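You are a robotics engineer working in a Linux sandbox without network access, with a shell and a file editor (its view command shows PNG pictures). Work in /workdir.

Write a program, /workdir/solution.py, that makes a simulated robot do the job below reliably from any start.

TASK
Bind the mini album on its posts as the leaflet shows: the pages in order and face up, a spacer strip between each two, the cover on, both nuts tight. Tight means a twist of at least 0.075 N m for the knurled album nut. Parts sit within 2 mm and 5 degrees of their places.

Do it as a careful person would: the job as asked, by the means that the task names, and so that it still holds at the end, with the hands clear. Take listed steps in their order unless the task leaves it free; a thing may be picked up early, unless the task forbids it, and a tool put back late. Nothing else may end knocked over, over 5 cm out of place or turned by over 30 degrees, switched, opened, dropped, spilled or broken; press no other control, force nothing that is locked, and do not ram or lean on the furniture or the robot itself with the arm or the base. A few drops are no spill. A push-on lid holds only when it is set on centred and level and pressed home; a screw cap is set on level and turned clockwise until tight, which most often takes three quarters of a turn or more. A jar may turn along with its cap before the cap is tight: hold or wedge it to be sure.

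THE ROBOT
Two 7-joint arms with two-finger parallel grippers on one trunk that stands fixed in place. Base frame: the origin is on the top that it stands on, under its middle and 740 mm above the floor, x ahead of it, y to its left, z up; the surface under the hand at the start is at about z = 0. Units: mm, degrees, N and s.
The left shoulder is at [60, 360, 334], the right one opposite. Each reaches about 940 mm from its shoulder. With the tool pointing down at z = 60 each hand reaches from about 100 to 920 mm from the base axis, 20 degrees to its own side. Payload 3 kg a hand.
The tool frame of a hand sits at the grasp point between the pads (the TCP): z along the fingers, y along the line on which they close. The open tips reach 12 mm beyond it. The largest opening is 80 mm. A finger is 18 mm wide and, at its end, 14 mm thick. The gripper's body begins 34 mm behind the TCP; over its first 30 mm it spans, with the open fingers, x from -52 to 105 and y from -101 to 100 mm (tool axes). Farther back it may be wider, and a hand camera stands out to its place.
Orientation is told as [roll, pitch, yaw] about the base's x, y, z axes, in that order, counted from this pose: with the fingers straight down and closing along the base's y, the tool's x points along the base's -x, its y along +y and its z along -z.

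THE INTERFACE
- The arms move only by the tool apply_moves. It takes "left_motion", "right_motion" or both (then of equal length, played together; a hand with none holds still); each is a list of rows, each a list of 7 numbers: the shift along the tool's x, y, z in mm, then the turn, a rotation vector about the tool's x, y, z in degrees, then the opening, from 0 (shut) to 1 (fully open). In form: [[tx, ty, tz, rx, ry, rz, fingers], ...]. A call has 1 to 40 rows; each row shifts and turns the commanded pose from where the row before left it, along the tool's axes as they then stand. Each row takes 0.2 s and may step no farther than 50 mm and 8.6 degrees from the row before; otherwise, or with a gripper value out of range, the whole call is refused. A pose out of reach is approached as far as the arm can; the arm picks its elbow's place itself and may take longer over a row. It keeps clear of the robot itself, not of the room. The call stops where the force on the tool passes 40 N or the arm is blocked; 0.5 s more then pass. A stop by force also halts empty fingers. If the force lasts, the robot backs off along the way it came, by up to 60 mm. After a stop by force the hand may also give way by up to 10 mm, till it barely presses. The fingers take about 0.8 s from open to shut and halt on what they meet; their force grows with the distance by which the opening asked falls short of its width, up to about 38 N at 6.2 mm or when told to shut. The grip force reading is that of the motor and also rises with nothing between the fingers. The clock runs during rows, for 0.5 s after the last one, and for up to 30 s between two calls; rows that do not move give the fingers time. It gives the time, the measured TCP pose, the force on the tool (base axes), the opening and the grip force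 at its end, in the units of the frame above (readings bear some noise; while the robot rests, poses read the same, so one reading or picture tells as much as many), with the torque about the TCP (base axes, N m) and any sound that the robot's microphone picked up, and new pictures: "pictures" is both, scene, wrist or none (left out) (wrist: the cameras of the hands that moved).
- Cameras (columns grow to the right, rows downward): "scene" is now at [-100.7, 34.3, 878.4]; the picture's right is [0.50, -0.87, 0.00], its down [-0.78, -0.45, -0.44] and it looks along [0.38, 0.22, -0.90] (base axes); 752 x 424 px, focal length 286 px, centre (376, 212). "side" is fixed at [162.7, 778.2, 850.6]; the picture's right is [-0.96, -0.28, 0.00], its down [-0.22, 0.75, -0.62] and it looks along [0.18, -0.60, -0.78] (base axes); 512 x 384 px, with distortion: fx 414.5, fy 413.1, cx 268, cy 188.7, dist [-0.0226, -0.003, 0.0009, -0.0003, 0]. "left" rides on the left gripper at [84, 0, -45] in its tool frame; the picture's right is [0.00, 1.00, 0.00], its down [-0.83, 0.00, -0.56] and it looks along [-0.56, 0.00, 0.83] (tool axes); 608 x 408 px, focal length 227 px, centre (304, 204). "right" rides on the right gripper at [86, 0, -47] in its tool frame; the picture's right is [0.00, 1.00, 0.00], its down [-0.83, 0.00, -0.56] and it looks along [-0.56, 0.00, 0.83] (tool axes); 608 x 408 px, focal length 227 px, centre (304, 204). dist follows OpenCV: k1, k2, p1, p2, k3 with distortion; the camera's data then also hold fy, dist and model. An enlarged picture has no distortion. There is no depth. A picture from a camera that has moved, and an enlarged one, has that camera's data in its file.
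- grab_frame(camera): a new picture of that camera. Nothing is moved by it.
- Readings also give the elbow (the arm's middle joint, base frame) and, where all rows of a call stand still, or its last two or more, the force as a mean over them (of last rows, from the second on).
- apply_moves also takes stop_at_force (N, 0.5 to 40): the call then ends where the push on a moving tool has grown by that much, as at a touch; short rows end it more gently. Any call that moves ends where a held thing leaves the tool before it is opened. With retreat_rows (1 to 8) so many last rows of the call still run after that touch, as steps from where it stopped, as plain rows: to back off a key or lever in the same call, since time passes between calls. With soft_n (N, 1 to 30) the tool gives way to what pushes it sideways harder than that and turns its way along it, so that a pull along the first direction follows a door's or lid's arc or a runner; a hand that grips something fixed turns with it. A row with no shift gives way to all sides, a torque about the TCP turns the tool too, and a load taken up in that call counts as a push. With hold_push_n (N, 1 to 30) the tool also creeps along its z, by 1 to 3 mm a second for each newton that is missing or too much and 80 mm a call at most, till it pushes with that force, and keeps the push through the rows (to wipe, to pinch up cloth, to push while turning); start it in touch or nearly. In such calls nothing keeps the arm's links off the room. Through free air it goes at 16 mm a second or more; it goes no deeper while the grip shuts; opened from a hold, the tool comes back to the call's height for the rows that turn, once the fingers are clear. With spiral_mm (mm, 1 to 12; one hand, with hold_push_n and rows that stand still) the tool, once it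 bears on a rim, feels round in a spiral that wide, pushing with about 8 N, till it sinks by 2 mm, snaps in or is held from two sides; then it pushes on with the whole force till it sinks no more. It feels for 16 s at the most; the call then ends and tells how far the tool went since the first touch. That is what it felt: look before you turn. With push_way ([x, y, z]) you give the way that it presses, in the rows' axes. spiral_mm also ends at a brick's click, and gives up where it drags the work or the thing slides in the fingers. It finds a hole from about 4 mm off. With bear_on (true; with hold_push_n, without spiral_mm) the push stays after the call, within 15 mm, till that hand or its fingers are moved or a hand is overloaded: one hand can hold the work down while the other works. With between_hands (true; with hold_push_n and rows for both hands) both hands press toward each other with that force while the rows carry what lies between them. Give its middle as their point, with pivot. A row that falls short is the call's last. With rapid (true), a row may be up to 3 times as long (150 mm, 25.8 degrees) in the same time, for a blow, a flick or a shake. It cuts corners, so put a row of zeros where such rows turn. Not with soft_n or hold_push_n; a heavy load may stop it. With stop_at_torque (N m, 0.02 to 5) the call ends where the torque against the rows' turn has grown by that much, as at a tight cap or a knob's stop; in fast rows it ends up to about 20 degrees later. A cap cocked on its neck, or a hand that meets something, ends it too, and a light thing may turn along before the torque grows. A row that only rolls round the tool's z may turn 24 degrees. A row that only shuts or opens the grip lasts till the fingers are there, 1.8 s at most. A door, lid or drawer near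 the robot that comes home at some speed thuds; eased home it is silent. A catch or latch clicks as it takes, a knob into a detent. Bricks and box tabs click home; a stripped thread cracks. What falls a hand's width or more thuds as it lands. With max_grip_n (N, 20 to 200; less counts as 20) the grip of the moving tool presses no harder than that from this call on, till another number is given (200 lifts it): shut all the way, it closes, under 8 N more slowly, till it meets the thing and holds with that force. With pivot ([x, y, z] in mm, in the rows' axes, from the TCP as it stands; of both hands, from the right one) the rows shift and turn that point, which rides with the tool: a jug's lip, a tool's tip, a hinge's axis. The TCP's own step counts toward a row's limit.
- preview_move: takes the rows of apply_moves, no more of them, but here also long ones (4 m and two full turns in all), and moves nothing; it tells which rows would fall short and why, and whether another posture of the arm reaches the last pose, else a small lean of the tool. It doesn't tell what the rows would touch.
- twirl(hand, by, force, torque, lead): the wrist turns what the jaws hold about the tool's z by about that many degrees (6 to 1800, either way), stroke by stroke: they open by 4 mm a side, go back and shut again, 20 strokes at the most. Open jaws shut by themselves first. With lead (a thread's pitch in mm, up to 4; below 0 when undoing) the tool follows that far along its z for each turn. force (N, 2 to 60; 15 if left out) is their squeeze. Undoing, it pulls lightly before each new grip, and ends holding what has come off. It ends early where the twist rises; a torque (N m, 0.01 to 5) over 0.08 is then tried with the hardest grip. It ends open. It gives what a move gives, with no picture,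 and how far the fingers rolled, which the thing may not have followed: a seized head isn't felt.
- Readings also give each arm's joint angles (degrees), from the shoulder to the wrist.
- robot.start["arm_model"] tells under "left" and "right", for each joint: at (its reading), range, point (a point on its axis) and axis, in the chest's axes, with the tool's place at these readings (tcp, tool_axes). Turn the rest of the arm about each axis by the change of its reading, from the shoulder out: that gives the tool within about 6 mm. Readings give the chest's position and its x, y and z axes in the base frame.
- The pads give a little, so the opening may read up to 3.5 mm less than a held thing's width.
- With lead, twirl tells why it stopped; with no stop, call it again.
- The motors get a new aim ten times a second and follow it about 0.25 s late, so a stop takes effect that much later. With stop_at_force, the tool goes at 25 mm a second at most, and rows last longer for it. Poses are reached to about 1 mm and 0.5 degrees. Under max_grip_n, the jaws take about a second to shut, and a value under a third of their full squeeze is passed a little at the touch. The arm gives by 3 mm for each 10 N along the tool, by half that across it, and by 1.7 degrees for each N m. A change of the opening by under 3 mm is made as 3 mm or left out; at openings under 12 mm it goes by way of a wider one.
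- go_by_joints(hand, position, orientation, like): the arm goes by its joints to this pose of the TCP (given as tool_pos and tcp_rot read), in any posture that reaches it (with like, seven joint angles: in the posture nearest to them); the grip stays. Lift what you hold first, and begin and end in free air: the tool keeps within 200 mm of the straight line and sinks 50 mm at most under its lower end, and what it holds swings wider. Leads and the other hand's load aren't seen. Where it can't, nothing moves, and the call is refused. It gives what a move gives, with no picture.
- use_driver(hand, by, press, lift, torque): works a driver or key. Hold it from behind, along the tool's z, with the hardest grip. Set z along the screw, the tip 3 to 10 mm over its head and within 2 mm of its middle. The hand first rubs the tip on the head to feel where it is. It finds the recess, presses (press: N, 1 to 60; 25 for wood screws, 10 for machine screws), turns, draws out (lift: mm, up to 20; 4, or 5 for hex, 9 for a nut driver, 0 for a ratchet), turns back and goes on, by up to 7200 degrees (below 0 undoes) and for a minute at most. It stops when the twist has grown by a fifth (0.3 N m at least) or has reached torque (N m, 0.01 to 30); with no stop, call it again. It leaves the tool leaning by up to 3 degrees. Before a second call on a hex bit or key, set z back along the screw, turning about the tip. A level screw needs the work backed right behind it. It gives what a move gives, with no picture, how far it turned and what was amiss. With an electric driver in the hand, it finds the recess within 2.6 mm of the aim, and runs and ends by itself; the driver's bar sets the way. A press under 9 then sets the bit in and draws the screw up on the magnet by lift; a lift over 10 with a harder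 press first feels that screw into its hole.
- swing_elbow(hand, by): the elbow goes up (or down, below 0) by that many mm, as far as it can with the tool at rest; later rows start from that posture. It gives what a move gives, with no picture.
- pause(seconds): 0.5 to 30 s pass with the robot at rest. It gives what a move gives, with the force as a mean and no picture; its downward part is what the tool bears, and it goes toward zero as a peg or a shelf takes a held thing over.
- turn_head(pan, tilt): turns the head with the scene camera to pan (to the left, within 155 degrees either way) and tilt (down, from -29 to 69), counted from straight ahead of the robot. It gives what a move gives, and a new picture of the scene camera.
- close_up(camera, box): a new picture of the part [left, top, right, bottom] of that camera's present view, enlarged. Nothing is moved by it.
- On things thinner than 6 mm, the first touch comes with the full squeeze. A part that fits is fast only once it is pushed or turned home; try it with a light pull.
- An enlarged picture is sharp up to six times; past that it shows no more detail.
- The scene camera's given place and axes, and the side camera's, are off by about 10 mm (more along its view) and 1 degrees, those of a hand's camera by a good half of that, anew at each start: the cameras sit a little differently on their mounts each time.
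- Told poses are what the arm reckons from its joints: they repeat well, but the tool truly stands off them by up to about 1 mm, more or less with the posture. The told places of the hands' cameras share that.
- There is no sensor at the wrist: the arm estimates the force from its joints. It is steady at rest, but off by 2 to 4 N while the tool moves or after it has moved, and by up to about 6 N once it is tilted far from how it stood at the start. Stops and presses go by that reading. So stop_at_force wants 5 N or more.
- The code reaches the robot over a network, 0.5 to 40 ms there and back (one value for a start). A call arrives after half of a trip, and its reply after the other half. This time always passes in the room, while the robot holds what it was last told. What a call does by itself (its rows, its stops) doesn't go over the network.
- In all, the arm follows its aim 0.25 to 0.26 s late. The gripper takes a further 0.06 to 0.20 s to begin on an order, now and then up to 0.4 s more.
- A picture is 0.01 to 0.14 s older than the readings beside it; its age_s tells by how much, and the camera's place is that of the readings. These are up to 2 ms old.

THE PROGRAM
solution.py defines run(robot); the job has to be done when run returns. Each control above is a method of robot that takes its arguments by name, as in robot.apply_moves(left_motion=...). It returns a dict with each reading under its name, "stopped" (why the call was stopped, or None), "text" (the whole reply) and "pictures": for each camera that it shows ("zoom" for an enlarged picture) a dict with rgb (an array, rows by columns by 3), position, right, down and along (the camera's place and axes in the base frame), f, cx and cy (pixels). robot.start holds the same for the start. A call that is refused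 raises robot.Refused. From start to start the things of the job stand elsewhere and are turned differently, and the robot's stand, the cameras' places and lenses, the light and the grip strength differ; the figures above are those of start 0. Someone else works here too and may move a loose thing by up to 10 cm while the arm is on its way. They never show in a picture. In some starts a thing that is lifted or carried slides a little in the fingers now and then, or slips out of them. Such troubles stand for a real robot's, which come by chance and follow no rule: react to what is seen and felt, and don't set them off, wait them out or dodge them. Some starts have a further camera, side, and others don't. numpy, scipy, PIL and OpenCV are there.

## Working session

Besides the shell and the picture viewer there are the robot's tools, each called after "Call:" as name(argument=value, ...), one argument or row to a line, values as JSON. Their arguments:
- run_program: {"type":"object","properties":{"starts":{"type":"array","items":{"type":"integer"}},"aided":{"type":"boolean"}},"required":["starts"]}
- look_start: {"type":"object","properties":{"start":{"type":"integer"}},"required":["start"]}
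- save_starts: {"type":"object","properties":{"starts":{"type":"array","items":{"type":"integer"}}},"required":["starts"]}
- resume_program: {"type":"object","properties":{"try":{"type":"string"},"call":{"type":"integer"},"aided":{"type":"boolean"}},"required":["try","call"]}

Start 0 reads:
time: 0.0
left_tool_pos: [525.4, 192.0, 252.8]
left_tcp_rot: [0.0, 0.1, 0.1]
left_force: [0.0, 0.0, 0.0]
left_ft_torque: [0.0, 0.0, 0.0]
left_gripper_width: 80.0
left_grip_force: 0.0
left_joint angles: [-9.5, -3.4, 29.2, 134.7, 2.3, 48.4, 18.2]
left_elbow: [119.0, 329.0, 653.9]
right_tool_pos: [610.6, -279.8, 268.9]
right_tcp_rot: [0.0, 0.0, 0.0]
right_force: [0.0, 0.0, 0.0]
right_ft_torque: [0.0, 0.0, 0.0]
right_gripper_width: 80.0
right_grip_force: 0.0
right_joint angles: [4.9, 5.4, 3.5, 121.6, -0.5, 53.0, 8.6]
right_elbow: [171.0, -344.9, 641.0]
chest position: [-0.1, -0.1, 333.9]
chest axes: [[1.0, 0.0004, 0.0], [-0.0004, 1.0, 0.0], [0.0, 0.0, 1.0]]
head pan, tilt: [30.1, 64.0]
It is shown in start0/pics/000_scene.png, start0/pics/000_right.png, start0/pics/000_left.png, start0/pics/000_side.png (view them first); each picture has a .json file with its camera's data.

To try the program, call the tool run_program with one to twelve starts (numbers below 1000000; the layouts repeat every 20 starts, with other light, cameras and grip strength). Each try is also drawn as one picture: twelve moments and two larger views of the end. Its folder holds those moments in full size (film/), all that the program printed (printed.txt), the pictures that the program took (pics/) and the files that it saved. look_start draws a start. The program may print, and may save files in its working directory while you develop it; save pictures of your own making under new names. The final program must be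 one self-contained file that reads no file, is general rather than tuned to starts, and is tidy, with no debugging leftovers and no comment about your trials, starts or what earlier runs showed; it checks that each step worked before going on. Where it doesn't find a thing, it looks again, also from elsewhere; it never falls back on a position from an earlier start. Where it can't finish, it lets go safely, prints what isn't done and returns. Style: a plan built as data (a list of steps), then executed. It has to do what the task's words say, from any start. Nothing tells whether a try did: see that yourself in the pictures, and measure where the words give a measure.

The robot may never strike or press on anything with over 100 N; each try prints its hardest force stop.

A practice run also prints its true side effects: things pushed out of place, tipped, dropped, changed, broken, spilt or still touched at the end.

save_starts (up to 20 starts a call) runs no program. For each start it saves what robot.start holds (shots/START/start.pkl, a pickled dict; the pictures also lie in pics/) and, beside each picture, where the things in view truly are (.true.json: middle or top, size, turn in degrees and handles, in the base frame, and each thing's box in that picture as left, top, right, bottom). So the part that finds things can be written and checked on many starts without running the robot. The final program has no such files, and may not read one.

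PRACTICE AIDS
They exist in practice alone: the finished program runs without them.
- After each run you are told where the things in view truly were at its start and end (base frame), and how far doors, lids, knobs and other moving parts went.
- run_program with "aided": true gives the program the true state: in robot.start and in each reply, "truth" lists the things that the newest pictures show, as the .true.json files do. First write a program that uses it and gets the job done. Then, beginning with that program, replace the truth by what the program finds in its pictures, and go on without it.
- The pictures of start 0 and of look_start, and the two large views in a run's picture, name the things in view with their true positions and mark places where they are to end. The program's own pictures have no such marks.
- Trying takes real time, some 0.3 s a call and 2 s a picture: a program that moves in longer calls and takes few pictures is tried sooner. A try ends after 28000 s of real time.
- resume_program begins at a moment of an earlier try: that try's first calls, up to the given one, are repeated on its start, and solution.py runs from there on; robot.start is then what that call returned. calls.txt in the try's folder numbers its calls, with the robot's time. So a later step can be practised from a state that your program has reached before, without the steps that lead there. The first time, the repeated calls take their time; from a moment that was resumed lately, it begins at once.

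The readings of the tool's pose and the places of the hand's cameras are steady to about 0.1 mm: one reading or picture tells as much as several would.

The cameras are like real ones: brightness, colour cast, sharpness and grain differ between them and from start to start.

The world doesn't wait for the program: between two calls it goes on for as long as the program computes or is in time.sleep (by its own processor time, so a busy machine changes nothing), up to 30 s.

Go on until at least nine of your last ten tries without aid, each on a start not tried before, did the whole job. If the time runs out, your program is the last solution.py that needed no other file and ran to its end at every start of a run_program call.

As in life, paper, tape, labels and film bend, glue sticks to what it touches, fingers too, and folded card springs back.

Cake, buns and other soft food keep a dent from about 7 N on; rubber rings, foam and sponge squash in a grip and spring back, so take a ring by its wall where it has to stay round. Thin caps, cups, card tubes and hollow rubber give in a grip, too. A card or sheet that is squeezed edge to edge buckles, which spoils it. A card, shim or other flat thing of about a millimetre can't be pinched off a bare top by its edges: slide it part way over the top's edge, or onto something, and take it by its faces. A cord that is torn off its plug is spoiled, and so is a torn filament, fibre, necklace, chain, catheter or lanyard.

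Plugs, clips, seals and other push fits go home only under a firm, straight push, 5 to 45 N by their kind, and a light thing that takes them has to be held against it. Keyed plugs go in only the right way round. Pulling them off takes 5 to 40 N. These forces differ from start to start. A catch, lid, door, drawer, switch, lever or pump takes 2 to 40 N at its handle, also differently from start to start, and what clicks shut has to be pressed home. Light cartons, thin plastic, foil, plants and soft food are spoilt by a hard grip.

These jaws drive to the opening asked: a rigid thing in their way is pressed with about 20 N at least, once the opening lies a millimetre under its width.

```bash
cd /workdir; ls -laR . | head -50; for f in start0/pics/*.json; do echo $f; cat $f; echo; done; nproc; free -g; python3 -c "import cv2, numpy, scipy; print(cv2.__version__, numpy.__version__, scipy.__version__)"
```

```text
.:
total 16
drwxr-xr-x  4 agent agent 4096 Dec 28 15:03 .
drwxr-xr-x 22 root  root  4096 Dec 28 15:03 ..
drwxr-xr-x  2 agent agent 4096 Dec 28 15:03 pics
drwxr-xr-x  3 agent agent 4096 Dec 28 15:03 start0

./pics:
total 8
drwxr-xr-x 2 agent agent 4096 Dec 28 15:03 .
drwxr-xr-x 4 agent agent 4096 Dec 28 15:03 ..

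./start0:
total 12
drwxr-xr-x 3 agent agent 4096 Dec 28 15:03 .
drwxr-xr-x 4 agent agent 4096 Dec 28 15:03 ..
drwxr-xr-x 2 agent agent 4096 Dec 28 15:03 pics

./start0/pics:
total 1448
drwxr-xr-x 2 agent agent   4096 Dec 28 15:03 .
drwxr-xr-x 3 agent agent   4096 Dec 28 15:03 ..
-rw-r--r-- 1 agent agent    191 Jan  1  1970 000_left.json
-rw-r--r-- 1 agent agent 366424 Jan  1  1970 000_left.png
-rw-r--r-- 1 agent agent    195 Jan  1  1970 000_right.json
-rw-r--r-- 1 agent agent 271335 Jan  1  1970 000_right.png
-rw-r--r-- 1 agent agent    192 Jan  1  1970 000_scene.json
-rw-r--r-- 1 agent agent 471572 Jan  1  1970 000_scene.png
-rw-r--r-- 1 agent agent    274 Jan  1  1970 000_side.json
-rw-r--r-- 1 agent agent 338814 Jan  1  1970 000_side.png
start0/pics/000_left.json
{"position": [440.1, 192.3, 297.3], "right": [-0.0013, 1.0, -0.0006], "down": [0.827, 0.0014, 0.5623], "along": [0.5623, 0.0002, -0.827], "f": 227.2, "cx": 304.0, "cy": 204.0, "age_s": 0.049}
start0/pics/000_right.json
{"position": [524.6, -280.4, 316.1], "right": [-0.0007, 1.0, -0.0013], "down": [0.8257, 0.0012, 0.5642], "along": [0.5642, -0.0006, -0.8257], "f": 227.2, "cx": 304.0, "cy": 204.0, "age_s": 0.045}
start0/pics/000_scene.json
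{"position": [-100.7, 34.3, 878.4], "right": [0.5014, -0.8652, 0.0], "down": [-0.7778, -0.4508, -0.438], "along": [0.379, 0.2196, -0.899], "f": 285.9, "cx": 376.0, "cy": 212.0, "age_s": 0.036}
start0/pics/000_side.json
{"position": [162.7, 778.2, 850.6], "right": [-0.9594, -0.2822, 0.0], "down": [-0.2204, 0.7493, -0.6245], "along": [0.1762, -0.5991, -0.781], "f": 414.5, "cx": 268.0, "cy": 188.7, "fy": 413.1, "dist": [-0.0226, -0.003, 0.0009, -0.0003, 0], "model": "radial", "age_s": 0.089}
2
               total        used        free      shared  buff/cache   available
Mem:               3           0           3           0           0           3
Swap:              0           0           0
4.12.0 2.3.5 1.16.1
```

View /workdir/start0/pics/000_scene.png

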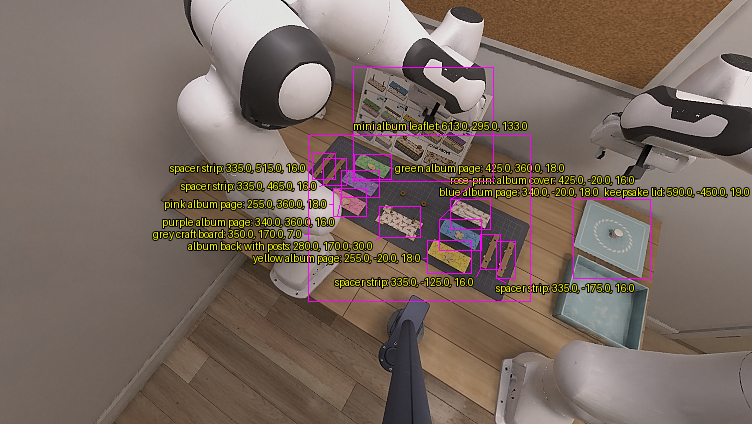

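View /workdir/start0/pics/000_right.png

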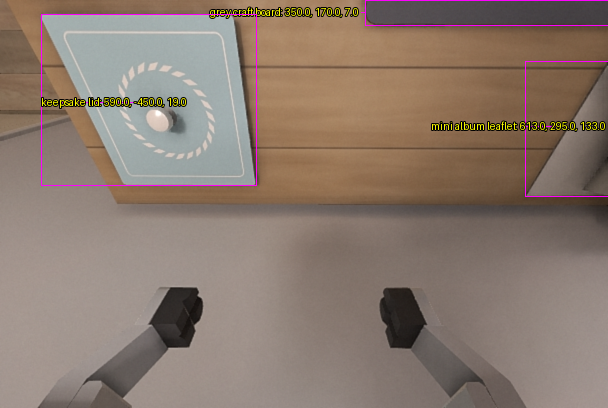

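View /workdir/start0/pics/000_left.png

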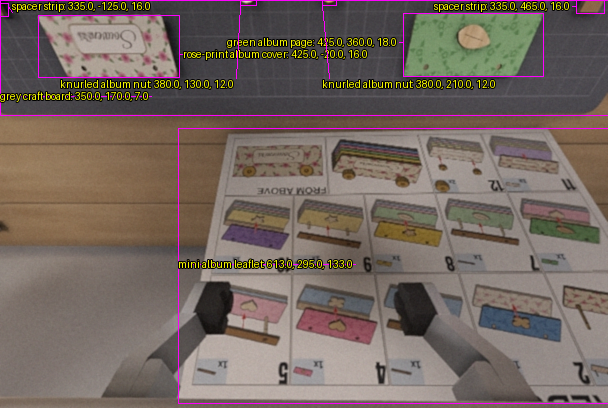

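View /workdir/start0/pics/000_side.png

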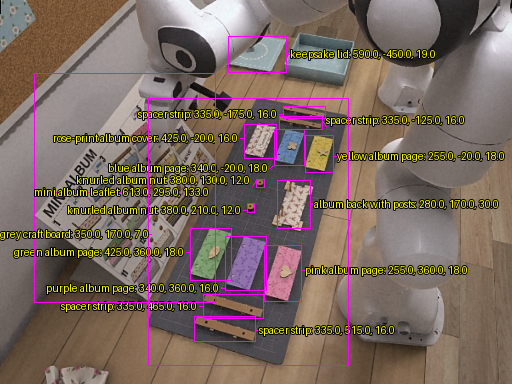

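Call:
save_starts(
  starts=[0,1,2,3,4,5,6,7,8,9,10,11,12,13,14,15,16,17,18,19],
)

```text
shots/0: start.pkl, pics/000_scene.true.json, pics/000_right.true.json, pics/000_left.true.json, pics/000_side.true.json
shots/1: start.pkl, pics/000_scene.true.json, pics/000_right.true.json, pics/000_left.true.json, pics/000_side.true.json
shots/2: start.pkl, pics/000_scene.true.json, pics/000_right.true.json, pics/000_left.true.json, pics/000_side.true.json
shots/3: start.pkl, pics/000_scene.true.json, pics/000_right.true.json, pics/000_left.true.json, pics/000_side.true.json
shots/4: start.pkl, pics/000_scene.true.json, pics/000_right.true.json, pics/000_left.true.json, pics/000_side.true.json
shots/5: start.pkl, pics/000_scene.true.json, pics/000_right.true.json, pics/000_left.true.json, pics/000_side.true.json
shots/6: start.pkl, pics/000_scene.true.json, pics/000_right.true.json, pics/000_left.true.json, pics/000_side.true.json
shots/7: start.pkl, pics/000_scene.true.json, pics/000_right.true.json, pics/000_left.true.json, pics/000_side.true.json
shots/8: start.pkl, pics/000_scene.true.json, pics/000_right.true.json, pics/000_left.true.json, pics/000_side.true.json
shots/9: start.pkl, pics/000_scene.true.json, pics/000_right.true.json, pics/000_left.true.json, pics/000_side.true.json
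shots/10: start.pkl, pics/000_scene.true.json, pics/000_right.true.json, pics/000_left.true.json, pics/000_side.true.json
shots/11: start.pkl, pics/000_scene.true.json, pics/000_right.true.json, pics/000_left.true.json, pics/000_side.true.json
shots/12: start.pkl, pics/000_scene.true.json, pics/000_right.true.json, pics/000_left.true.json, pics/000_side.true.json
shots/13: start.pkl, pics/000_scene.true.json, pics/000_right.true.json, pics/000_left.true.json, pics/000_side.true.json
shots/14: start.pkl, pics/000_scene.true.json, pics/000_right.true.json, pics/000_left.true.json, pics/000_side.true.json
shots/15: start.pkl, pics/000_scene.true.json, pics/000_right.true.json, pics/000_left.true.json, pics/000_side.true.json
shots/16: start.pkl, pics/000_scene.true.json, pics/000_right.true.json, pics/000_left.true.json, pics/000_side.true.json
shots/17: start.pkl, pics/000_scene.true.json, pics/000_right.true.json, pics/000_left.true.json, pics/000_side.true.json
shots/18: start.pkl, pics/000_scene.true.json, pics/000_right.true.json, pics/000_left.true.json, pics/000_side.true.json
shots/19: start.pkl, pics/000_scene.true.json, pics/000_right.true.json, pics/000_left.true.json, pics/000_side.true.json
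```

```bash
cd /workdir; ls -R shots | head -40
```

```text
shots:
0
1
10
11
12
13
14
15
16
17
18
19
2
3
4
5
6
7
8
9

shots/0:
pics
start.pkl

shots/0/pics:
000_left.json
000_left.png
000_left.true.json
000_right.json
000_right.png
000_right.true.json
000_scene.json
000_scene.png
000_scene.true.json
000_side.json
000_side.png
000_side.true.json
```

```bash
cd /workdir; cat shots/0/pics/000_scene.true.json; echo; cat shots/0/pics/000_side.true.json; echo; python3 -c "
import pickle
s=pickle.load(open('shots/0/start.pkl','rb'))
for k,v in s.items():
    if k=='pictures':
        for c,p in v.items():
            print(c,{a:(b if a!='rgb' else b.shape) for a,b in p.items()})
    else: print(k,repr(v))
"
```

```text
{"time_s": 0.0, "things": [{"name": "blue album page", "centre": [340.0, -20.0, 18.0], "size": [125.0, 54.0, 7.0], "yaw": -90.0, "tilt": 0, "foot_top_z": [14.0, 21.0], "box": [439, 219, 481, 250]}, {"name": "spacer strip", "centre": [335.0, 465.0, 16.0], "size": [125.0, 17.0, 4.0], "yaw": 0.0, "tilt": 0, "foot_top_z": [14.0, 18.0], "box": [323, 158, 346, 185]}, {"name": "pink album page", "centre": [255.0, 360.0, 18.0], "size": [125.0, 54.0, 7.0], "yaw": -90.0, "tilt": 0, "foot_top_z": [14.0, 21.0], "box": [333, 188, 366, 216]}, {"name": "spacer strip", "centre": [335.0, -125.0, 16.0], "size": [125.0, 17.0, 4.0], "yaw": 0.0, "tilt": 0, "foot_top_z": [14.0, 18.0], "box": [480, 234, 500, 269]}, {"name": "green album page", "centre": [425.0, 360.0, 18.0], "size": [125.0, 54.0, 7.0], "yaw": -90.0, "tilt": 0, "foot_top_z": [14.0, 21.0], "box": [354, 154, 391, 179]}, {"name": "spacer strip", "centre": [335.0, 515.0, 16.0], "size": [125.0, 17.0, 4.0], "yaw": 0.0, "tilt": 0, "foot_top_z": [14.0, 18.0], "box": [312, 153, 335, 179]}, {"name": "yellow album page", "centre":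 [255.0, -20.0, 18.0], "size": [125.0, 54.0, 7.0], "yaw": -90.0, "tilt": 0, "foot_top_z": [14.0, 21.0], "box": [427, 240, 471, 273]}, {"name": "spacer strip", "centre": [335.0, -175.0, 16.0], "size": [125.0, 17.0, 4.0], "yaw": 0.0, "tilt": 0, "foot_top_z": [14.0, 18.0], "box": [496, 241, 515, 278]}, {"name": "purple album page", "centre": [340.0, 360.0, 16.0], "size": [125.0, 54.0, 3.0], "yaw": -90.0, "tilt": 0, "foot_top_z": [14.0, 17.0], "box": [341, 170, 379, 197]}, {"name": "rose-print album cover", "centre": [425.0, -20.0, 16.0], "size": [125.0, 54.0, 4.0], "yaw": -90.0, "tilt": 0, "foot_top_z": [14.0, 18.0], "box": [450, 199, 490, 229]}, {"name": "knurled album nut", "centre": [380.0, 210.0, 12.0], "size": [19.0, 19.0, 12.0], "yaw": -90.0, "tilt": 0, "foot_top_z": [6.0, 18.0]}, {"name": "knurled album nut", "centre": [380.0, 130.0, 12.0], "size": [19.0, 19.0, 12.0], "yaw": -90.0, "tilt": 0, "foot_top_z": [6.0, 18.0]}, {"name": "mini album leaflet", "centre": [613.0, 295.0, 133.0], "size": [420.0, 193.0, 265.0], "yaw": -89.0, "tilt": 0, "foot_top_z": [0.0, 265.0], "box": [353, 67, 493, 181]}, {"name": "grey craft board", "centre": [350.0, 170.0, 7.0], "size": [760.0, 290.0, 14.0], "yaw": -90.0, "tilt": 0, "foot_top_z": [0.0, 14.0], "box": [308, 135, 530, 301]}, {"name": "keepsake lid", "centre": [590.0, -450.0, 19.0], "size": [202.0, 202.0, 38.0], "yaw": -90.0, "tilt": 0, "foot_top_z": [0.0, 39.0], "box": [573, 199, 650, 278]}, {"name": "album back with posts", "centre": [280.0, 170.0, 30.0], "size": [125.0, 54.0, 47.0], "yaw": -90.0, "tilt": 0, "foot_top_z": [6.0, 53.0], "box": [379, 206, 420, 237]}]}
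{"time_s": 0.0, "things": [{"name": "blue album page", "centre": [340.0, -20.0, 18.0], "size": [125.0, 54.0, 7.0], "yaw": -90.0, "tilt": 0, "foot_top_z": [14.0, 21.0], "box": [274, 129, 304, 165]}, {"name": "spacer strip", "centre": [335.0, 465.0, 16.0], "size": [125.0, 17.0, 4.0], "yaw": 0.0, "tilt": 0, "foot_top_z": [14.0, 18.0], "box": [203, 294, 263, 318]}, {"name": "pink album page", "centre": [255.0, 360.0, 18.0], "size": [125.0, 54.0, 7.0], "yaw": -90.0, "tilt": 0, "foot_top_z": [14.0, 21.0], "box": [264, 245, 301, 301]}, {"name": "spacer strip", "centre": [335.0, -125.0, 16.0], "size": [125.0, 17.0, 4.0], "yaw": 0.0, "tilt": 0, "foot_top_z": [14.0, 18.0], "box": [279, 116, 322, 129]}, {"name": "green album page", "centre": [425.0, 360.0, 18.0], "size": [125.0, 54.0, 7.0], "yaw": -90.0, "tilt": 0, "foot_top_z": [14.0, 21.0], "box": [190, 228, 231, 280]}, {"name": "spacer strip", "centre": [335.0, 515.0, 16.0], "size": [125.0, 17.0, 4.0], "yaw": 0.0, "tilt": 0, "foot_top_z": [14.0, 18.0], "box": [194, 316, 255, 341]}, {"name": "yellow album page", "centre": [255.0, -20.0, 18.0], "size": [125.0, 54.0, 7.0], "yaw": -90.0, "tilt": 0, "foot_top_z": [14.0, 21.0], "box": [305, 135, 333, 172]}, {"name": "spacer strip", "centre": [335.0, -175.0, 16.0], "size": [125.0, 17.0, 4.0], "yaw": 0.0, "tilt": 0, "foot_top_z": [14.0, 18.0], "box": [283, 106, 325, 118]}, {"name": "purple album page", "centre": [340.0, 360.0, 16.0], "size": [125.0, 54.0, 3.0], "yaw": -90.0, "tilt": 0, "foot_top_z": [14.0, 17.0], "box": [225, 236, 266, 290]}, {"name": "rose-print album cover", "centre": [425.0, -20.0, 16.0], "size": [125.0, 54.0, 4.0], "yaw": -90.0, "tilt": 0, "foot_top_z": [14.0, 18.0], "box": [244, 124, 276, 158]}, {"name": "knurled album nut", "centre": [380.0, 210.0, 12.0], "size":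 [19.0, 19.0, 12.0], "yaw": -90.0, "tilt": 0, "foot_top_z": [6.0, 18.0], "box": [247, 203, 254, 212]}, {"name": "knurled album nut", "centre": [380.0, 130.0, 12.0], "size": [19.0, 19.0, 12.0], "yaw": -90.0, "tilt": 0, "foot_top_z": [6.0, 18.0], "box": [256, 179, 264, 187]}, {"name": "mini album leaflet", "centre": [613.0, 295.0, 133.0], "size": [420.0, 193.0, 265.0], "yaw": -89.0, "tilt": 0, "foot_top_z": [0.0, 265.0], "box": [34, 73, 215, 302]}, {"name": "grey craft board", "centre": [350.0, 170.0, 7.0], "size": [760.0, 290.0, 14.0], "yaw": -90.0, "tilt": 0, "foot_top_z": [0.0, 14.0], "box": [148, 98, 348, 365]}, {"name": "keepsake lid", "centre": [590.0, -450.0, 19.0], "size": [202.0, 202.0, 38.0], "yaw": -90.0, "tilt": 0, "foot_top_z": [0.0, 39.0], "box": [228, 36, 286, 72]}, {"name": "album back with posts", "centre": [280.0, 170.0, 30.0], "size": [125.0, 54.0, 47.0], "yaw": -90.0, "tilt": 0, "foot_top_z": [6.0, 53.0], "box": [277, 180, 310, 228]}]}
stopped None
text 'time: 0.0\nleft_tool_pos: [525.4, 192.0, 252.8]\nleft_tcp_rot: [0.0, 0.1, 0.1]\nleft_force: [0.0, 0.0, 0.0]\nleft_ft_torque: [0.0, 0.0, 0.0]\nleft_gripper_width: 80.0\nleft_grip_force: 0.0\nleft_joint angles: [-9.5, -3.4, 29.2, 134.7, 2.3, 48.4, 18.2]\nleft_elbow: [119.0, 329.0, 653.9]\nright_tool_pos: [610.6, -279.8, 268.9]\nright_tcp_rot: [0.0, 0.0, 0.0]\nright_force: [0.0, 0.0, 0.0]\nright_ft_torque: [0.0, 0.0, 0.0]\nright_gripper_width: 80.0\nright_grip_force: 0.0\nright_joint angles: [4.9, 5.4, 3.5, 121.6, -0.5, 53.0, 8.6]\nright_elbow: [171.0, -344.9, 641.0]\nchest position: [-0.1, -0.1, 333.9]\nchest axes: [[1.0, 0.0004, 0.0], [-0.0004, 1.0, 0.0], [0.0, 0.0, 1.0]]\nhead pan, tilt: [30.1, 64.0]'
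time 0.0
left_tool_pos [525.4, 192.0, 252.8]
left_tcp_rot [0.0, 0.1, 0.1]
left_force [0.0, 0.0, 0.0]
left_ft_torque [0.0, 0.0, 0.0]
left_gripper_width 80.0
left_grip_force 0.0
left_joint angles [-9.5, -3.4, 29.2, 134.7, 2.3, 48.4, 18.2]
left_elbow [119.0, 329.0, 653.9]
right_tool_pos [610.6, -279.8, 268.9]
right_tcp_rot [0.0, 0.0, 0.0]
right_force [0.0, 0.0, 0.0]
right_ft_torque [0.0, 0.0, 0.0]
right_gripper_width 80.0
right_grip_force 0.0
right_joint angles [4.9, 5.4, 3.5, 121.6, -0.5, 53.0, 8.6]
right_elbow [171.0, -344.9, 641.0]
chest position [-0.1, -0.1, 333.9]
chest axes [[1.0, 0.0004, 0.0], [-0.0004, 1.0, 0.0], [0.0, 0.0, 1.0]]
head pan, tilt [30.1, 64.0]
scene {'position': array([-100.7,   34.3,  878.4]), 'right': array([ 0.5014, -0.8652,  0.    ]), 'down': array([-0.7778, -0.4508, -0.438 ]), 'along': array([ 0.379 ,  0.2196, -0.899 ]), 'f': 285.9, 'cx': 376.0, 'cy': 212.0, 'age_s': 0.036, 'rgb': (424, 752, 3)}
right {'position': array([ 524.6, -280.4,  316.1]), 'right': array([-7.0e-04,  1.0e+00, -1.3e-03]), 'down': array([0.8257, 0.0012, 0.5642]), 'along': array([ 5.642e-01, -6.000e-04, -8.257e-01]), 'f': 227.2, 'cx': 304.0, 'cy': 204.0, 'age_s': 0.045, 'rgb': (408, 608, 3)}
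left {'position': array([440.1, 192.3, 297.3]), 'right': array([-1.3e-03,  1.0e+00, -6.0e-04]), 'down': array([0.827 , 0.0014, 0.5623]), 'along': array([ 5.623e-01,  2.000e-04, -8.270e-01]), 'f': 227.2, 'cx': 304.0, 'cy': 204.0, 'age_s': 0.049, 'rgb': (408, 608, 3)}
side {'position': array([162.7, 778.2, 850.6]), 'right': array([-0.9594, -0.2822,  0.    ]), 'down': array([-0.2204,  0.7493, -0.6245]), 'along': array([ 0.1762, -0.5991, -0.781 ]), 'f': 414.5, 'cx': 268.0, 'cy': 188.7, 'fy': 413.1, 'dist': array([-0.0226, -0.003 ,  0.0009, -0.0003,  0.    ]), 'model': 'radial', 'age_s': 0.089, 'rgb': (384, 512, 3)}
arm_model {'left': {'at': [-9.46, -3.43, 29.21, 134.69, 2.28, 48.42, 18.21], 'range': [[-164.0, 164.0], [-99.0, 99.0], [-164.0, 164.0], [6.0, 174.0], [-164.0, 164.0], [-33.0, 179.0], [-209.0, 119.0]], 'point': [[60.0, 360.0, 0.0], [60.0, 360.0, 0.0], [41.3, 356.9, 315.5], [118.9, 329.0, 319.8], [442.4, 219.2, 126.0], [442.4, 219.2, 126.0], [525.8, 191.7, 18.9]], 'axis': [[0.0, 0.0, -1.0], [-0.1644, 0.9864, 0.0], [0.059, 0.0098, -0.9982], [0.3369, 0.9411, 0.0292], [-0.7095, 0.2334, 0.6649], [0.312, 0.9501, -0.0006], [0.0017, 0.0, 1.0]], 'slides': [False, False, False, False, False, False, False], 'tcp': [525.6, 191.7, -81.1], 'tool_axes': [[-1.0, -0.0006, 0.0017], [-0.0006, 1.0, 0.0], [-0.0017, 0.0, -1.0]]}, 'right': {'at': [4.85, 5.38, 3.5, 121.61, -0.46, 53.01, 8.61], 'range': [[-164.0, 164.0], [-99.0, 99.0], [-164.0, 164.0], [6.0, 174.0], [-164.0, 164.0], [-33.0, 179.0], [-209.0, 119.0]], 'point': [[60.0, -360.0, 0.0], [60.0, -360.0, 0.0], [89.5, -357.5, 314.6], [170.8, -345.5, 306.9], [523.3, -293.0, 141.9], [523.3, -293.0, 141.9], [610.3, -279.9, 34.9]], 'axis': [[0.0, 0.0, 1.0], [-0.0846, 0.9964, 0.0], [0.0933, 0.0079, 0.9956], [-0.1449, 0.9894, 0.0057], [0.79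, 0.1192, -0.6014], [-0.1497, 0.9887, -0.0008], [0.0004, -0.0007, -1.0]], 'slides': [False, False, False, False, False, False, False], 'tcp': [610.4, -279.9, -65.1], 'tool_axes': [[-1.0, 0.0, -0.0004], [0.0, 1.0, -0.0007], [0.0004, -0.0007, -1.0]]}}
```

```bash
cd /workdir; mkdir -p dev; cat > dev/layouts.py <<'E'
import json,glob,pickle
for s in range(20):
    T={}
    for f in sorted(glob.glob(f'shots/{s}/pics/*.true.json')):
        for t in json.load(open(f))['things']:
            T[(t['name'],tuple(t['centre']))]=t
    st=pickle.load(open(f'shots/{s}/start.pkl','rb'))
    print('==',s,st['left_tool_pos'],st['right_tool_pos'],st['head pan, tilt'],st['chest position'],st['pictures']['scene']['position'],list(st['pictures']), st['pictures']['left']['f'],st['pictures']['scene']['f'])
    if s<6:
      for k in sorted(T):
        t=T[k];print('   ',t['name'],t['centre'],t['size'],t['yaw'],t['tilt'],t['foot_top_z'])
    else:
      for k in sorted(T):
        t=T[k]
        if 'board' in k[0] or 'leaflet' in k[0] or 'back' in k[0] or 'cover' in k[0]: print('   ',t['name'],t['centre'],t['size'],t['yaw'])
      print('    ',[k[0].split()[0] for k in sorted(T)])
E
python3 dev/layouts.py
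```

```text
== 0 [525.4, 192.0, 252.8] [610.6, -279.8, 268.9] [30.1, 64.0] [-0.1, -0.1, 333.9] [-100.7   34.3  878.4] ['scene', 'right', 'left', 'side'] 227.2 285.9
    album back with posts [280.0, 170.0, 30.0] [125.0, 54.0, 47.0] -90.0 0 [6.0, 53.0]
    blue album page [340.0, -20.0, 18.0] [125.0, 54.0, 7.0] -90.0 0 [14.0, 21.0]
    green album page [425.0, 360.0, 18.0] [125.0, 54.0, 7.0] -90.0 0 [14.0, 21.0]
    grey craft board [350.0, 170.0, 7.0] [760.0, 290.0, 14.0] -90.0 0 [0.0, 14.0]
    keepsake lid [590.0, -450.0, 19.0] [202.0, 202.0, 38.0] -90.0 0 [0.0, 39.0]
    knurled album nut [380.0, 130.0, 12.0] [19.0, 19.0, 12.0] -90.0 0 [6.0, 18.0]
    knurled album nut [380.0, 210.0, 12.0] [19.0, 19.0, 12.0] -90.0 0 [6.0, 18.0]
    mini album leaflet [613.0, 295.0, 133.0] [420.0, 193.0, 265.0] -89.0 0 [0.0, 265.0]
    pink album page [255.0, 360.0, 18.0] [125.0, 54.0, 7.0] -90.0 0 [14.0, 21.0]
    purple album page [340.0, 360.0, 16.0] [125.0, 54.0, 3.0] -90.0 0 [14.0, 17.0]
    rose-print album cover [425.0, -20.0, 16.0] [125.0, 54.0, 4.0] -90.0 0 [14.0, 18.0]
    spacer strip [335.0, -175.0, 16.0] [125.0, 17.0, 4.0] 0.0 0 [14.0, 18.0]
    spacer strip [335.0, -125.0, 16.0] [125.0, 17.0, 4.0] 0.0 0 [14.0, 18.0]
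    spacer strip [335.0, 465.0, 16.0] [125.0, 17.0, 4.0] 0.0 0 [14.0, 18.0]
    spacer strip [335.0, 515.0, 16.0] [125.0, 17.0, 4.0] 0.0 0 [14.0, 18.0]
    yellow album page [255.0, -20.0, 18.0] [125.0, 54.0, 7.0] -90.0 0 [14.0, 21.0]
== 1 [542.2, 255.6, 339.1] [613.2, -299.7, 297.5] [18.4, 63.2] [-0.1, -0.1, 333.9] [-93.8  22.  879.5] ['scene', 'right', 'left', 'side'] 227.2 283.6
    blue album page [340.0, -20.0, 18.0] [125.0, 54.0, 7.0] -90.0 0 [14.0, 21.0]
    green album page [425.0, 360.0, 18.0] [125.0, 54.0, 7.0] -90.0 0 [14.0, 21.0]
    grey craft board [350.0, 170.0, 7.0] [760.0, 290.0, 14.0] -90.0 0 [0.0, 14.0]
    keepsake box [345.0, -450.0, 24.0] [200.0, 200.0, 48.0] -90.0 0 [0.0, 48.0]
    keepsake lid [590.0, -450.0, 19.0] [202.0, 202.0, 38.0] -90.0 0 [0.0, 39.0]
    knurled album nut [365.0, 141.0, 12.0] [19.0, 19.0, 12.0] 16.0 0 [6.0, 18.0]
    knurled album nut [380.0, 210.0, 12.0] [19.0, 19.0, 12.0] -90.0 0 [6.0, 18.0]
    mini album leaflet [608.0, 152.0, 133.0] [420.0, 193.0, 265.0] -90.0 0 [0.0, 265.0]
    pink album page [255.0, 360.0, 18.0] [125.0, 54.0, 7.0] -90.0 0 [14.0, 21.0]
    purple album page [340.0, 360.0, 16.0] [125.0, 54.0, 3.0] -90.0 0 [14.0, 17.0]
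    rose-print album cover [425.0, -20.0, 16.0] [125.0, 54.0, 4.0] -90.0 0 [14.0, 18.0]
    spacer strip [335.0, -175.0, 16.0] [125.0, 17.0, 4.0] 0.0 0 [14.0, 18.0]
    spacer strip [335.0, -125.0, 16.0] [125.0, 17.0, 4.0] 0.0 0 [14.0, 18.0]
    spacer strip [335.0, 465.0, 16.0] [125.0, 17.0, 4.0] 0.0 0 [14.0, 18.0]
    spacer strip [335.0, 515.0, 16.0] [125.0, 17.0, 4.0] 0.0 0 [14.0, 18.0]
    yellow album page [255.0, -20.0, 18.0] [125.0, 54.0, 7.0] -90.0 0 [14.0, 21.0]
== 2 [519.3, 244.5, 324.1] [577.3, -201.9, 312.9] [10.2, 62.1] [0.1, 0.1, 333.9] [-89.8  12.7 880.9] ['scene', 'right', 'left', 'side'] 227.2 304.0
    album back with posts [280.0, 170.0, 30.0] [125.0, 54.0, 47.0] -90.0 0 [6.0, 53.0]
    blue album page [340.0, -20.0, 18.0] [125.0, 54.0, 7.0] -90.0 0 [14.0, 21.0]
    green album page [425.0, 360.0, 18.0] [125.0, 54.0, 7.0] -90.0 0 [14.0, 21.0]
    grey craft board [350.0, 170.0, 7.0] [760.0, 290.0, 14.0] -90.0 0 [0.0, 14.0]
    keepsake lid [590.0, -450.0, 19.0] [202.0, 202.0, 38.0] -90.0 0 [0.0, 39.0]
    knurled album nut [380.0, 130.0, 12.0] [19.0, 19.0, 12.0] -90.0 0 [6.0, 18.0]
    knurled album nut [396.0, 220.0, 12.0] [19.0, 19.0, 12.0] 76.0 0 [6.0, 18.0]
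    mini album leaflet [619.0, 200.0, 133.0] [420.0, 193.0, 265.0] -91.0 0 [0.0, 265.0]
    pink album page [255.0, 360.0, 18.0] [125.0, 54.0, 7.0] -90.0 0 [14.0, 21.0]
    purple album page [340.0, 360.0, 16.0] [125.0, 54.0, 3.0] -90.0 0 [14.0, 17.0]
    rose-print album cover [425.0, -20.0, 16.0] [125.0, 54.0, 4.0] -90.0 0 [14.0, 18.0]
    spacer strip [335.0, -175.0, 16.0] [125.0, 17.0, 4.0] 0.0 0 [14.0, 18.0]
    spacer strip [335.0, -125.0, 16.0] [125.0, 17.0, 4.0] 0.0 0 [14.0, 18.0]
    spacer strip [335.0, 465.0, 16.0] [125.0, 17.0, 4.0] 0.0 0 [14.0, 18.0]
    spacer strip [335.0, 515.0, 16.0] [125.0, 17.0, 4.0] 0.0 0 [14.0, 18.0]
    yellow album page [255.0, -20.0, 18.0] [125.0, 54.0, 7.0] -90.0 0 [14.0, 21.0]
== 3 [577.9, 173.7, 307.1] [496.7, -179.9, 310.1] [31.5, 65.2] [0.1, 0.0, 334.0] [-103.    34.8  877.1] ['scene', 'right', 'left', 'side'] 227.2 337.0
    album back with posts [280.0, 170.0, 30.0] [125.0, 54.0, 47.0] -90.0 0 [6.0, 53.0]
    blue album page [340.0, -20.0, 18.0] [125.0, 54.0, 7.0] -90.0 0 [14.0, 21.0]
    green album page [425.0, 360.0, 18.0] [125.0, 54.0, 7.0] -90.0 0 [14.0, 21.0]
    grey craft board [350.0, 170.0, 7.0] [760.0, 290.0, 14.0] -90.0 0 [0.0, 14.0]
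    keepsake lid [590.0, -450.0, 19.0] [202.0, 202.0, 38.0] -90.0 0 [0.0, 39.0]
    knurled album nut [369.0, 220.0, 12.0] [19.0, 19.0, 12.0] -79.0 0 [6.0, 18.0]
    knurled album nut [380.0, 130.0, 12.0] [19.0, 19.0, 12.0] -90.0 0 [6.0, 18.0]
    mini album leaflet [609.0, 228.0, 133.0] [420.0, 193.0, 265.0] -90.0 0 [0.0, 265.0]
    pink album page [255.0, 360.0, 18.0] [125.0, 54.0, 7.0] -90.0 0 [14.0, 21.0]
    purple album page [340.0, 360.0, 16.0] [125.0, 54.0, 3.0] -90.0 0 [14.0, 17.0]
    rose-print album cover [425.0, -20.0, 16.0] [125.0, 54.0, 4.0] -90.0 0 [14.0, 18.0]
    spacer strip [335.0, -175.0, 16.0] [125.0, 17.0, 4.0] 0.0 0 [14.0, 18.0]
    spacer strip [335.0, -125.0, 16.0] [125.0, 17.0, 4.0] 0.0 0 [14.0, 18.0]
    spacer strip [335.0, 465.0, 16.0] [125.0, 17.0, 4.0] 0.0 0 [14.0, 18.0]
    spacer strip [335.0, 515.0, 16.0] [125.0, 17.0, 4.0] 0.0 0 [14.0, 18.0]
    yellow album page [255.0, -20.0, 18.0] [125.0, 54.0, 7.0] -90.0 0 [14.0, 21.0]
== 4 [645.5, 217.1, 319.7] [639.9, -221.1, 325.2] [13.1, 63.2] [-0.1, 0.0, 333.9] [-92.1  15.8 879.5] ['scene', 'right', 'left', 'side'] 227.2 257.5
    blue album page [340.0, -20.0, 18.0] [125.0, 54.0, 7.0] -90.0 0 [14.0, 21.0]
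    green album page [425.0, 360.0, 18.0] [125.0, 54.0, 7.0] -90.0 0 [14.0, 21.0]
    grey craft board [350.0, 170.0, 7.0] [760.0, 290.0, 14.0] -90.0 0 [0.0, 14.0]
    keepsake lid [590.0, -450.0, 19.0] [202.0, 202.0, 38.0] -90.0 0 [0.0, 39.0]
    knurled album nut [380.0, 130.0, 12.0] [19.0, 19.0, 12.0] -90.0 0 [6.0, 18.0]
    knurled album nut [380.0, 210.0, 12.0] [19.0, 19.0, 12.0] -90.0 0 [6.0, 18.0]
    mini album leaflet [609.0, 150.0, 133.0] [420.0, 193.0, 265.0] -90.0 0 [0.0, 265.0]
    pink album page [255.0, 360.0, 18.0] [125.0, 54.0, 7.0] -90.0 0 [14.0, 21.0]
    purple album page [340.0, 360.0, 16.0] [125.0, 54.0, 3.0] -90.0 0 [14.0, 17.0]
    rose-print album cover [425.0, -20.0, 16.0] [125.0, 54.0, 4.0] -90.0 0 [14.0, 18.0]
    spacer strip [335.0, -175.0, 16.0] [125.0, 17.0, 4.0] 0.0 0 [14.0, 18.0]
    spacer strip [335.0, -125.0, 16.0] [125.0, 17.0, 4.0] 0.0 0 [14.0, 18.0]
    spacer strip [335.0, 465.0, 16.0] [125.0, 17.0, 4.0] 0.0 0 [14.0, 18.0]
    spacer strip [335.0, 515.0, 16.0] [125.0, 17.0, 4.0] 0.0 0 [14.0, 18.0]
    yellow album page [255.0, -20.0, 18.0] [125.0, 54.0, 7.0] -90.0 0 [14.0, 21.0]
== 5 [539.8, 232.9, 341.5] [571.9, -216.1, 327.5] [13.3, 62.6] [-0.1, 0.1, 334.0] [-91.4  16.3 880.1] ['scene', 'right', 'left', 'side'] 227.2 267.3
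    album back with posts [280.0, 170.0, 30.0] [125.0, 54.0, 47.0] -90.0 0 [6.0, 53.0]
    blue album page [340.0, -20.0, 18.0] [125.0, 54.0, 7.0] -90.0 0 [14.0, 21.0]
    green album page [425.0, 360.0, 18.0] [125.0, 54.0, 7.0] -90.0 0 [14.0, 21.0]
    grey craft board [350.0, 170.0, 7.0] [760.0, 290.0, 14.0] -90.0 0 [0.0, 14.0]
    keepsake lid [590.0, -450.0, 19.0] [202.0, 202.0, 38.0] -90.0 0 [0.0, 39.0]
    knurled album nut [377.0, 111.0, 12.0] [19.0, 19.0, 12.0] 14.0 0 [6.0, 18.0]
    knurled album nut [380.0, 210.0, 12.0] [19.0, 19.0, 12.0] -90.0 0 [6.0, 18.0]
    mini album leaflet [618.0, 133.0, 133.0] [420.0, 193.0, 265.0] -91.0 0 [0.0, 265.0]
    pink album page [255.0, 360.0, 18.0] [125.0, 54.0, 7.0] -90.0 0 [14.0, 21.0]
    purple album page [340.0, 360.0, 16.0] [125.0, 54.0, 3.0] -90.0 0 [14.0, 17.0]
    rose-print album cover [425.0, -20.0, 16.0] [125.0, 54.0, 4.0] -90.0 0 [14.0, 18.0]
    spacer strip [335.0, -175.0, 16.0] [125.0, 17.0, 4.0] 0.0 0 [14.0, 18.0]
    spacer strip [335.0, -125.0, 16.0] [125.0, 17.0, 4.0] 0.0 0 [14.0, 18.0]
    spacer strip [335.0, 465.0, 16.0] [125.0, 17.0, 4.0] 0.0 0 [14.0, 18.0]
    spacer strip [335.0, 515.0, 16.0] [125.0, 17.0, 4.0] 0.0 0 [14.0, 18.0]
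    yellow album page [255.0, -20.0, 18.0] [125.0, 54.0, 7.0] -90.0 0 [14.0, 21.0]
== 6 [535.4, 405.2, 256.4] [482.8, -46.3, 249.0] [24.5, 63.6] [-0.1, 0.0, 334.0] [-97.   28.7 879. ] ['scene', 'right', 'left', 'side'] 227.2 277.9
    album back with posts [230.0, 270.0, 30.0] [125.0, 54.0, 47.0] -90.0
    grey craft board [300.0, 270.0, 7.0] [760.0, 290.0, 14.0] -90.0
    mini album leaflet [564.0, 252.0, 133.0] [420.0, 193.0, 265.0] -92.0
    rose-print album cover [375.0, 80.0, 16.0] [125.0, 54.0, 4.0] -90.0
     ['album', 'blue', 'green', 'grey', 'keepsake', 'knurled', 'knurled', 'mini', 'pink', 'purple', 'rose-print', 'spacer', 'spacer', 'spacer', 'spacer', 'yellow']
== 7 [460.6, 240.2, 304.2] [590.6, -226.5, 261.9] [9.4, 62.9] [0.0, 0.0, 333.9] [-90.8  11.5 879.9] ['scene', 'right', 'left', 'side'] 227.2 332.6
    album back with posts [280.0, 170.0, 30.0] [125.0, 54.0, 47.0] -90.0
    grey craft board [350.0, 170.0, 7.0] [760.0, 290.0, 14.0] -90.0
    mini album leaflet [613.0, 169.0, 133.0] [420.0, 193.0, 265.0] -90.0
    rose-print album cover [425.0, -20.0, 16.0] [125.0, 54.0, 4.0] -90.0
     ['album', 'blue', 'green', 'grey', 'keepsake', 'knurled', 'knurled', 'mini', 'pink', 'purple', 'rose-print', 'spacer', 'spacer', 'spacer', 'spacer', 'yellow']
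== 8 [533.0, 423.4, 264.5] [579.1, -19.0, 263.8] [18.1, 62.8] [0.3, -0.1, 334.0] [-93.1  21.9 880. ] ['scene', 'right', 'left', 'side'] 227.2 318.6
    album back with posts [280.0, 270.0, 30.0] [125.0, 54.0, 47.0] -90.0
    grey craft board [350.0, 270.0, 7.0] [760.0, 290.0, 14.0] -90.0
    mini album leaflet [612.0, 253.0, 133.0] [420.0, 193.0, 265.0] -90.0
    rose-print album cover [425.0, 80.0, 16.0] [125.0, 54.0, 4.0] -90.0
     ['album', 'blue', 'green', 'grey', 'keepsake', 'knurled', 'knurled', 'mini', 'pink', 'purple', 'rose-print', 'spacer', 'spacer', 'spacer', 'spacer', 'yellow']
== 9 [506.7, 182.0, 289.5] [610.4, -332.1, 327.2] [16.2, 62.2] [0.0, -0.1, 334.0] [-91.6  19.8 880.7] ['scene', 'right', 'left', 'side'] 227.2 314.7
    album back with posts [280.0, 170.0, 30.0] [125.0, 54.0, 47.0] -90.0
    grey craft board [350.0, 170.0, 7.0] [760.0, 290.0, 14.0] -90.0
    mini album leaflet [620.0, 170.0, 133.0] [420.0, 193.0, 265.0] -90.0
    rose-print album cover [425.0, -20.0, 16.0] [125.0, 54.0, 4.0] -90.0
     ['album', 'blue', 'green', 'grey', 'keepsake', 'knurled', 'knurled', 'mini', 'pink', 'purple', 'rose-print', 'spacer', 'spacer', 'spacer', 'spacer', 'yellow']
== 10 [583.4, 251.1, 306.9] [625.4, -275.7, 270.2] [11.7, 62.3] [0.2, 0.0, 334.0] [-90.5  14.4 880.5] ['scene', 'right', 'left', 'side'] 227.2 288.9
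    grey craft board [350.0, 170.0, 7.0] [760.0, 290.0, 14.0] -90.0
    mini album leaflet [620.0, 170.0, 133.0] [420.0, 193.0, 265.0] -90.0
    rose-print album cover [425.0, -20.0, 16.0] [125.0, 54.0, 4.0] -90.0
     ['blue', 'green', 'grey', 'keepsake', 'keepsake', 'knurled', 'knurled', 'mini', 'pink', 'purple', 'rose-print', 'spacer', 'spacer', 'spacer', 'spacer', 'yellow']
== 11 [626.6, 240.5, 283.0] [584.8, -229.1, 308.3] [19.6, 62.7] [-0.1, 0.2, 334.1] [-93.7  23.5 880.1] ['scene', 'right', 'left', 'side'] 227.2 269.0
    grey craft board [350.0, 170.0, 7.0] [760.0, 290.0, 14.0] -90.0
    mini album leaflet [616.0, 136.0, 133.0] [420.0, 193.0, 265.0] -91.0
    rose-print album cover [425.0, -20.0, 16.0] [125.0, 54.0, 4.0] -90.0
     ['blue', 'green', 'grey', 'keepsake', 'keepsake', 'knurled', 'knurled', 'mini', 'pink', 'purple', 'rose-print', 'spacer', 'spacer', 'spacer', 'spacer', 'yellow']
== 12 [570.4, 176.4, 289.3] [489.4, -197.7, 274.7] [34.5, 60.0] [0.1, -0.0, 334.1] [-98.8  42.  883.5] ['scene', 'right', 'left', 'side'] 227.2 277.2
    grey craft board [350.0, 170.0, 7.0] [760.0, 290.0, 14.0] -90.0
    mini album leaflet [608.0, 173.0, 133.0] [420.0, 193.0, 265.0] -90.0
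    rose-print album cover [425.0, -20.0, 16.0] [125.0, 54.0, 4.0] -90.0
     ['blue', 'green', 'grey', 'keepsake', 'keepsake', 'knurled', 'knurled', 'mini', 'pink', 'purple', 'rose-print', 'spacer', 'spacer', 'spacer', 'spacer', 'yellow']
== 13 [523.9, 160.3, 293.9] [598.1, -229.0, 320.2] [19.2, 62.4] [0.0, -0.1, 334.2] [-93.2  23.3 880.4] ['scene', 'right', 'left', 'side'] 227.2 262.0
    album back with posts [280.0, 170.0, 30.0] [125.0, 54.0, 47.0] -90.0
    grey craft board [350.0, 170.0, 7.0] [760.0, 290.0, 14.0] -90.0
    mini album leaflet [612.0, 166.0, 133.0] [420.0, 193.0, 265.0] -90.0
    rose-print album cover [425.0, -20.0, 16.0] [125.0, 54.0, 4.0] -90.0
     ['album', 'blue', 'green', 'grey', 'keepsake', 'knurled', 'knurled', 'mini', 'pink', 'purple', 'rose-print', 'spacer', 'spacer', 'spacer', 'spacer', 'yellow']
== 14 [588.6, 281.8, 308.2] [584.8, -250.8, 303.6] [16.5, 62.2] [-0.2, -0.0, 334.0] [-91.8  20.1 880.7] ['scene', 'right', 'left', 'side'] 227.2 306.7
    grey craft board [350.0, 170.0, 7.0] [760.0, 290.0, 14.0] -90.0
    mini album leaflet [614.0, 173.0, 133.0] [420.0, 193.0, 265.0] -92.0
    rose-print album cover [425.0, -20.0, 16.0] [125.0, 54.0, 4.0] -90.0
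     ['blue', 'green', 'grey', 'keepsake', 'keepsake', 'knurled', 'knurled', 'mini', 'pink', 'purple', 'rose-print', 'spacer', 'spacer', 'spacer', 'spacer', 'yellow']
== 15 [534.9, 252.3, 299.7] [620.9, -300.6, 307.0] [34.2, 62.0] [-0.1, 0.1, 334.1] [-101.    40.1  880.9] ['scene', 'right', 'left', 'side'] 227.2 271.6
    album back with posts [280.0, 170.0, 30.0] [125.0, 54.0, 47.0] -90.0
    grey craft board [350.0, 170.0, 7.0] [760.0, 290.0, 14.0] -90.0
    mini album leaflet [614.0, 196.0, 133.0] [420.0, 193.0, 265.0] -88.0
    rose-print album cover [425.0, -20.0, 16.0] [125.0, 54.0, 4.0] -90.0
     ['album', 'blue', 'green', 'grey', 'keepsake', 'knurled', 'knurled', 'mini', 'pink', 'purple', 'rose-print', 'spacer', 'spacer', 'spacer', 'spacer', 'yellow']
== 16 [516.4, 242.8, 282.0] [618.1, -243.3, 350.2] [5.9, 62.4] [0.1, 0.2, 333.8] [-89.5   7.4 880.5] ['scene', 'right', 'left', 'side'] 227.2 284.8
    album back with posts [280.0, 170.0, 30.0] [125.0, 54.0, 47.0] -90.0
    grey craft board [350.0, 170.0, 7.0] [760.0, 290.0, 14.0] -90.0
    mini album leaflet [619.0, 160.0, 133.0] [420.0, 193.0, 265.0] -89.0
    rose-print album cover [425.0, -20.0, 16.0] [125.0, 54.0, 4.0] -90.0
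     ['album', 'blue', 'green', 'grey', 'keepsake', 'knurled', 'knurled', 'mini', 'pink', 'purple', 'rose-print', 'spacer', 'spacer', 'spacer', 'spacer', 'yellow']
== 17 [481.9, 322.8, 290.6] [621.4, -153.0, 306.1] [15.7, 64.3] [0.0, 0.0, 334.1] [-94.4  18.5 878.2] ['scene', 'right', 'left', 'side'] 227.2 258.7
    album back with posts [230.0, 220.0, 30.0] [125.0, 54.0, 47.0] -90.0
    grey craft board [300.0, 220.0, 7.0] [760.0, 290.0, 14.0] -90.0
    mini album leaflet [570.0, 230.0, 133.0] [420.0, 193.0, 265.0] -89.0
    rose-print album cover [375.0, 30.0, 16.0] [125.0, 54.0, 4.0] -90.0
     ['album', 'blue', 'green', 'grey', 'keepsake', 'knurled', 'knurled', 'mini', 'pink', 'purple', 'rose-print', 'spacer', 'spacer', 'spacer', 'spacer', 'yellow']
== 18 [487.4, 303.4, 297.2] [512.4, -138.6, 244.3] [47.8, 66.3] [-0.0, 0.0, 333.9] [-116.2   48.3  875.9] ['scene', 'right', 'left', 'side'] 227.2 266.4
    album back with posts [230.0, 220.0, 30.0] [125.0, 54.0, 47.0] -90.0
    grey craft board [300.0, 220.0, 7.0] [760.0, 290.0, 14.0] -90.0
    mini album leaflet [570.0, 223.0, 133.0] [420.0, 193.0, 265.0] -89.0
    rose-print album cover [375.0, 30.0, 16.0] [125.0, 54.0, 4.0] -90.0
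     ['album', 'blue', 'green', 'grey', 'keepsake', 'knurled', 'knurled', 'mini', 'pink', 'purple', 'rose-print', 'spacer', 'spacer', 'spacer', 'spacer', 'yellow']
== 19 [555.8, 65.4, 313.0] [497.0, -451.5, 279.3] [8.8, 65.5] [-0.0, -0.2, 334.0] [-94.4  10.1 876.8] ['scene', 'right', 'left', 'side'] 227.2 274.2
    grey craft board [300.0, 70.0, 7.0] [760.0, 290.0, 14.0] -90.0
    mini album leaflet [563.0, 53.0, 133.0] [420.0, 193.0, 265.0] -90.0
    rose-print album cover [375.0, -120.0, 16.0] [125.0, 54.0, 4.0] -90.0
     ['blue', 'green', 'grey', 'keepsake', 'keepsake', 'knurled', 'knurled', 'mini', 'pink', 'purple', 'rose-print', 'spacer', 'spacer', 'spacer', 'spacer', 'yellow']
```

```bash
cd /workdir; python3 -c "
import cv2,numpy as np
for j in range(2):
  ims=[cv2.imread(f'shots/{s}/pics/000_scene.png') for s in range(j*6,j*6+6)]
  cv2.imwrite(f'dev/m{j}.png',np.vstack([np.hstack(ims[i:i+2]) for i in (0,2,4)]))
"
```

```text
(no output)
```

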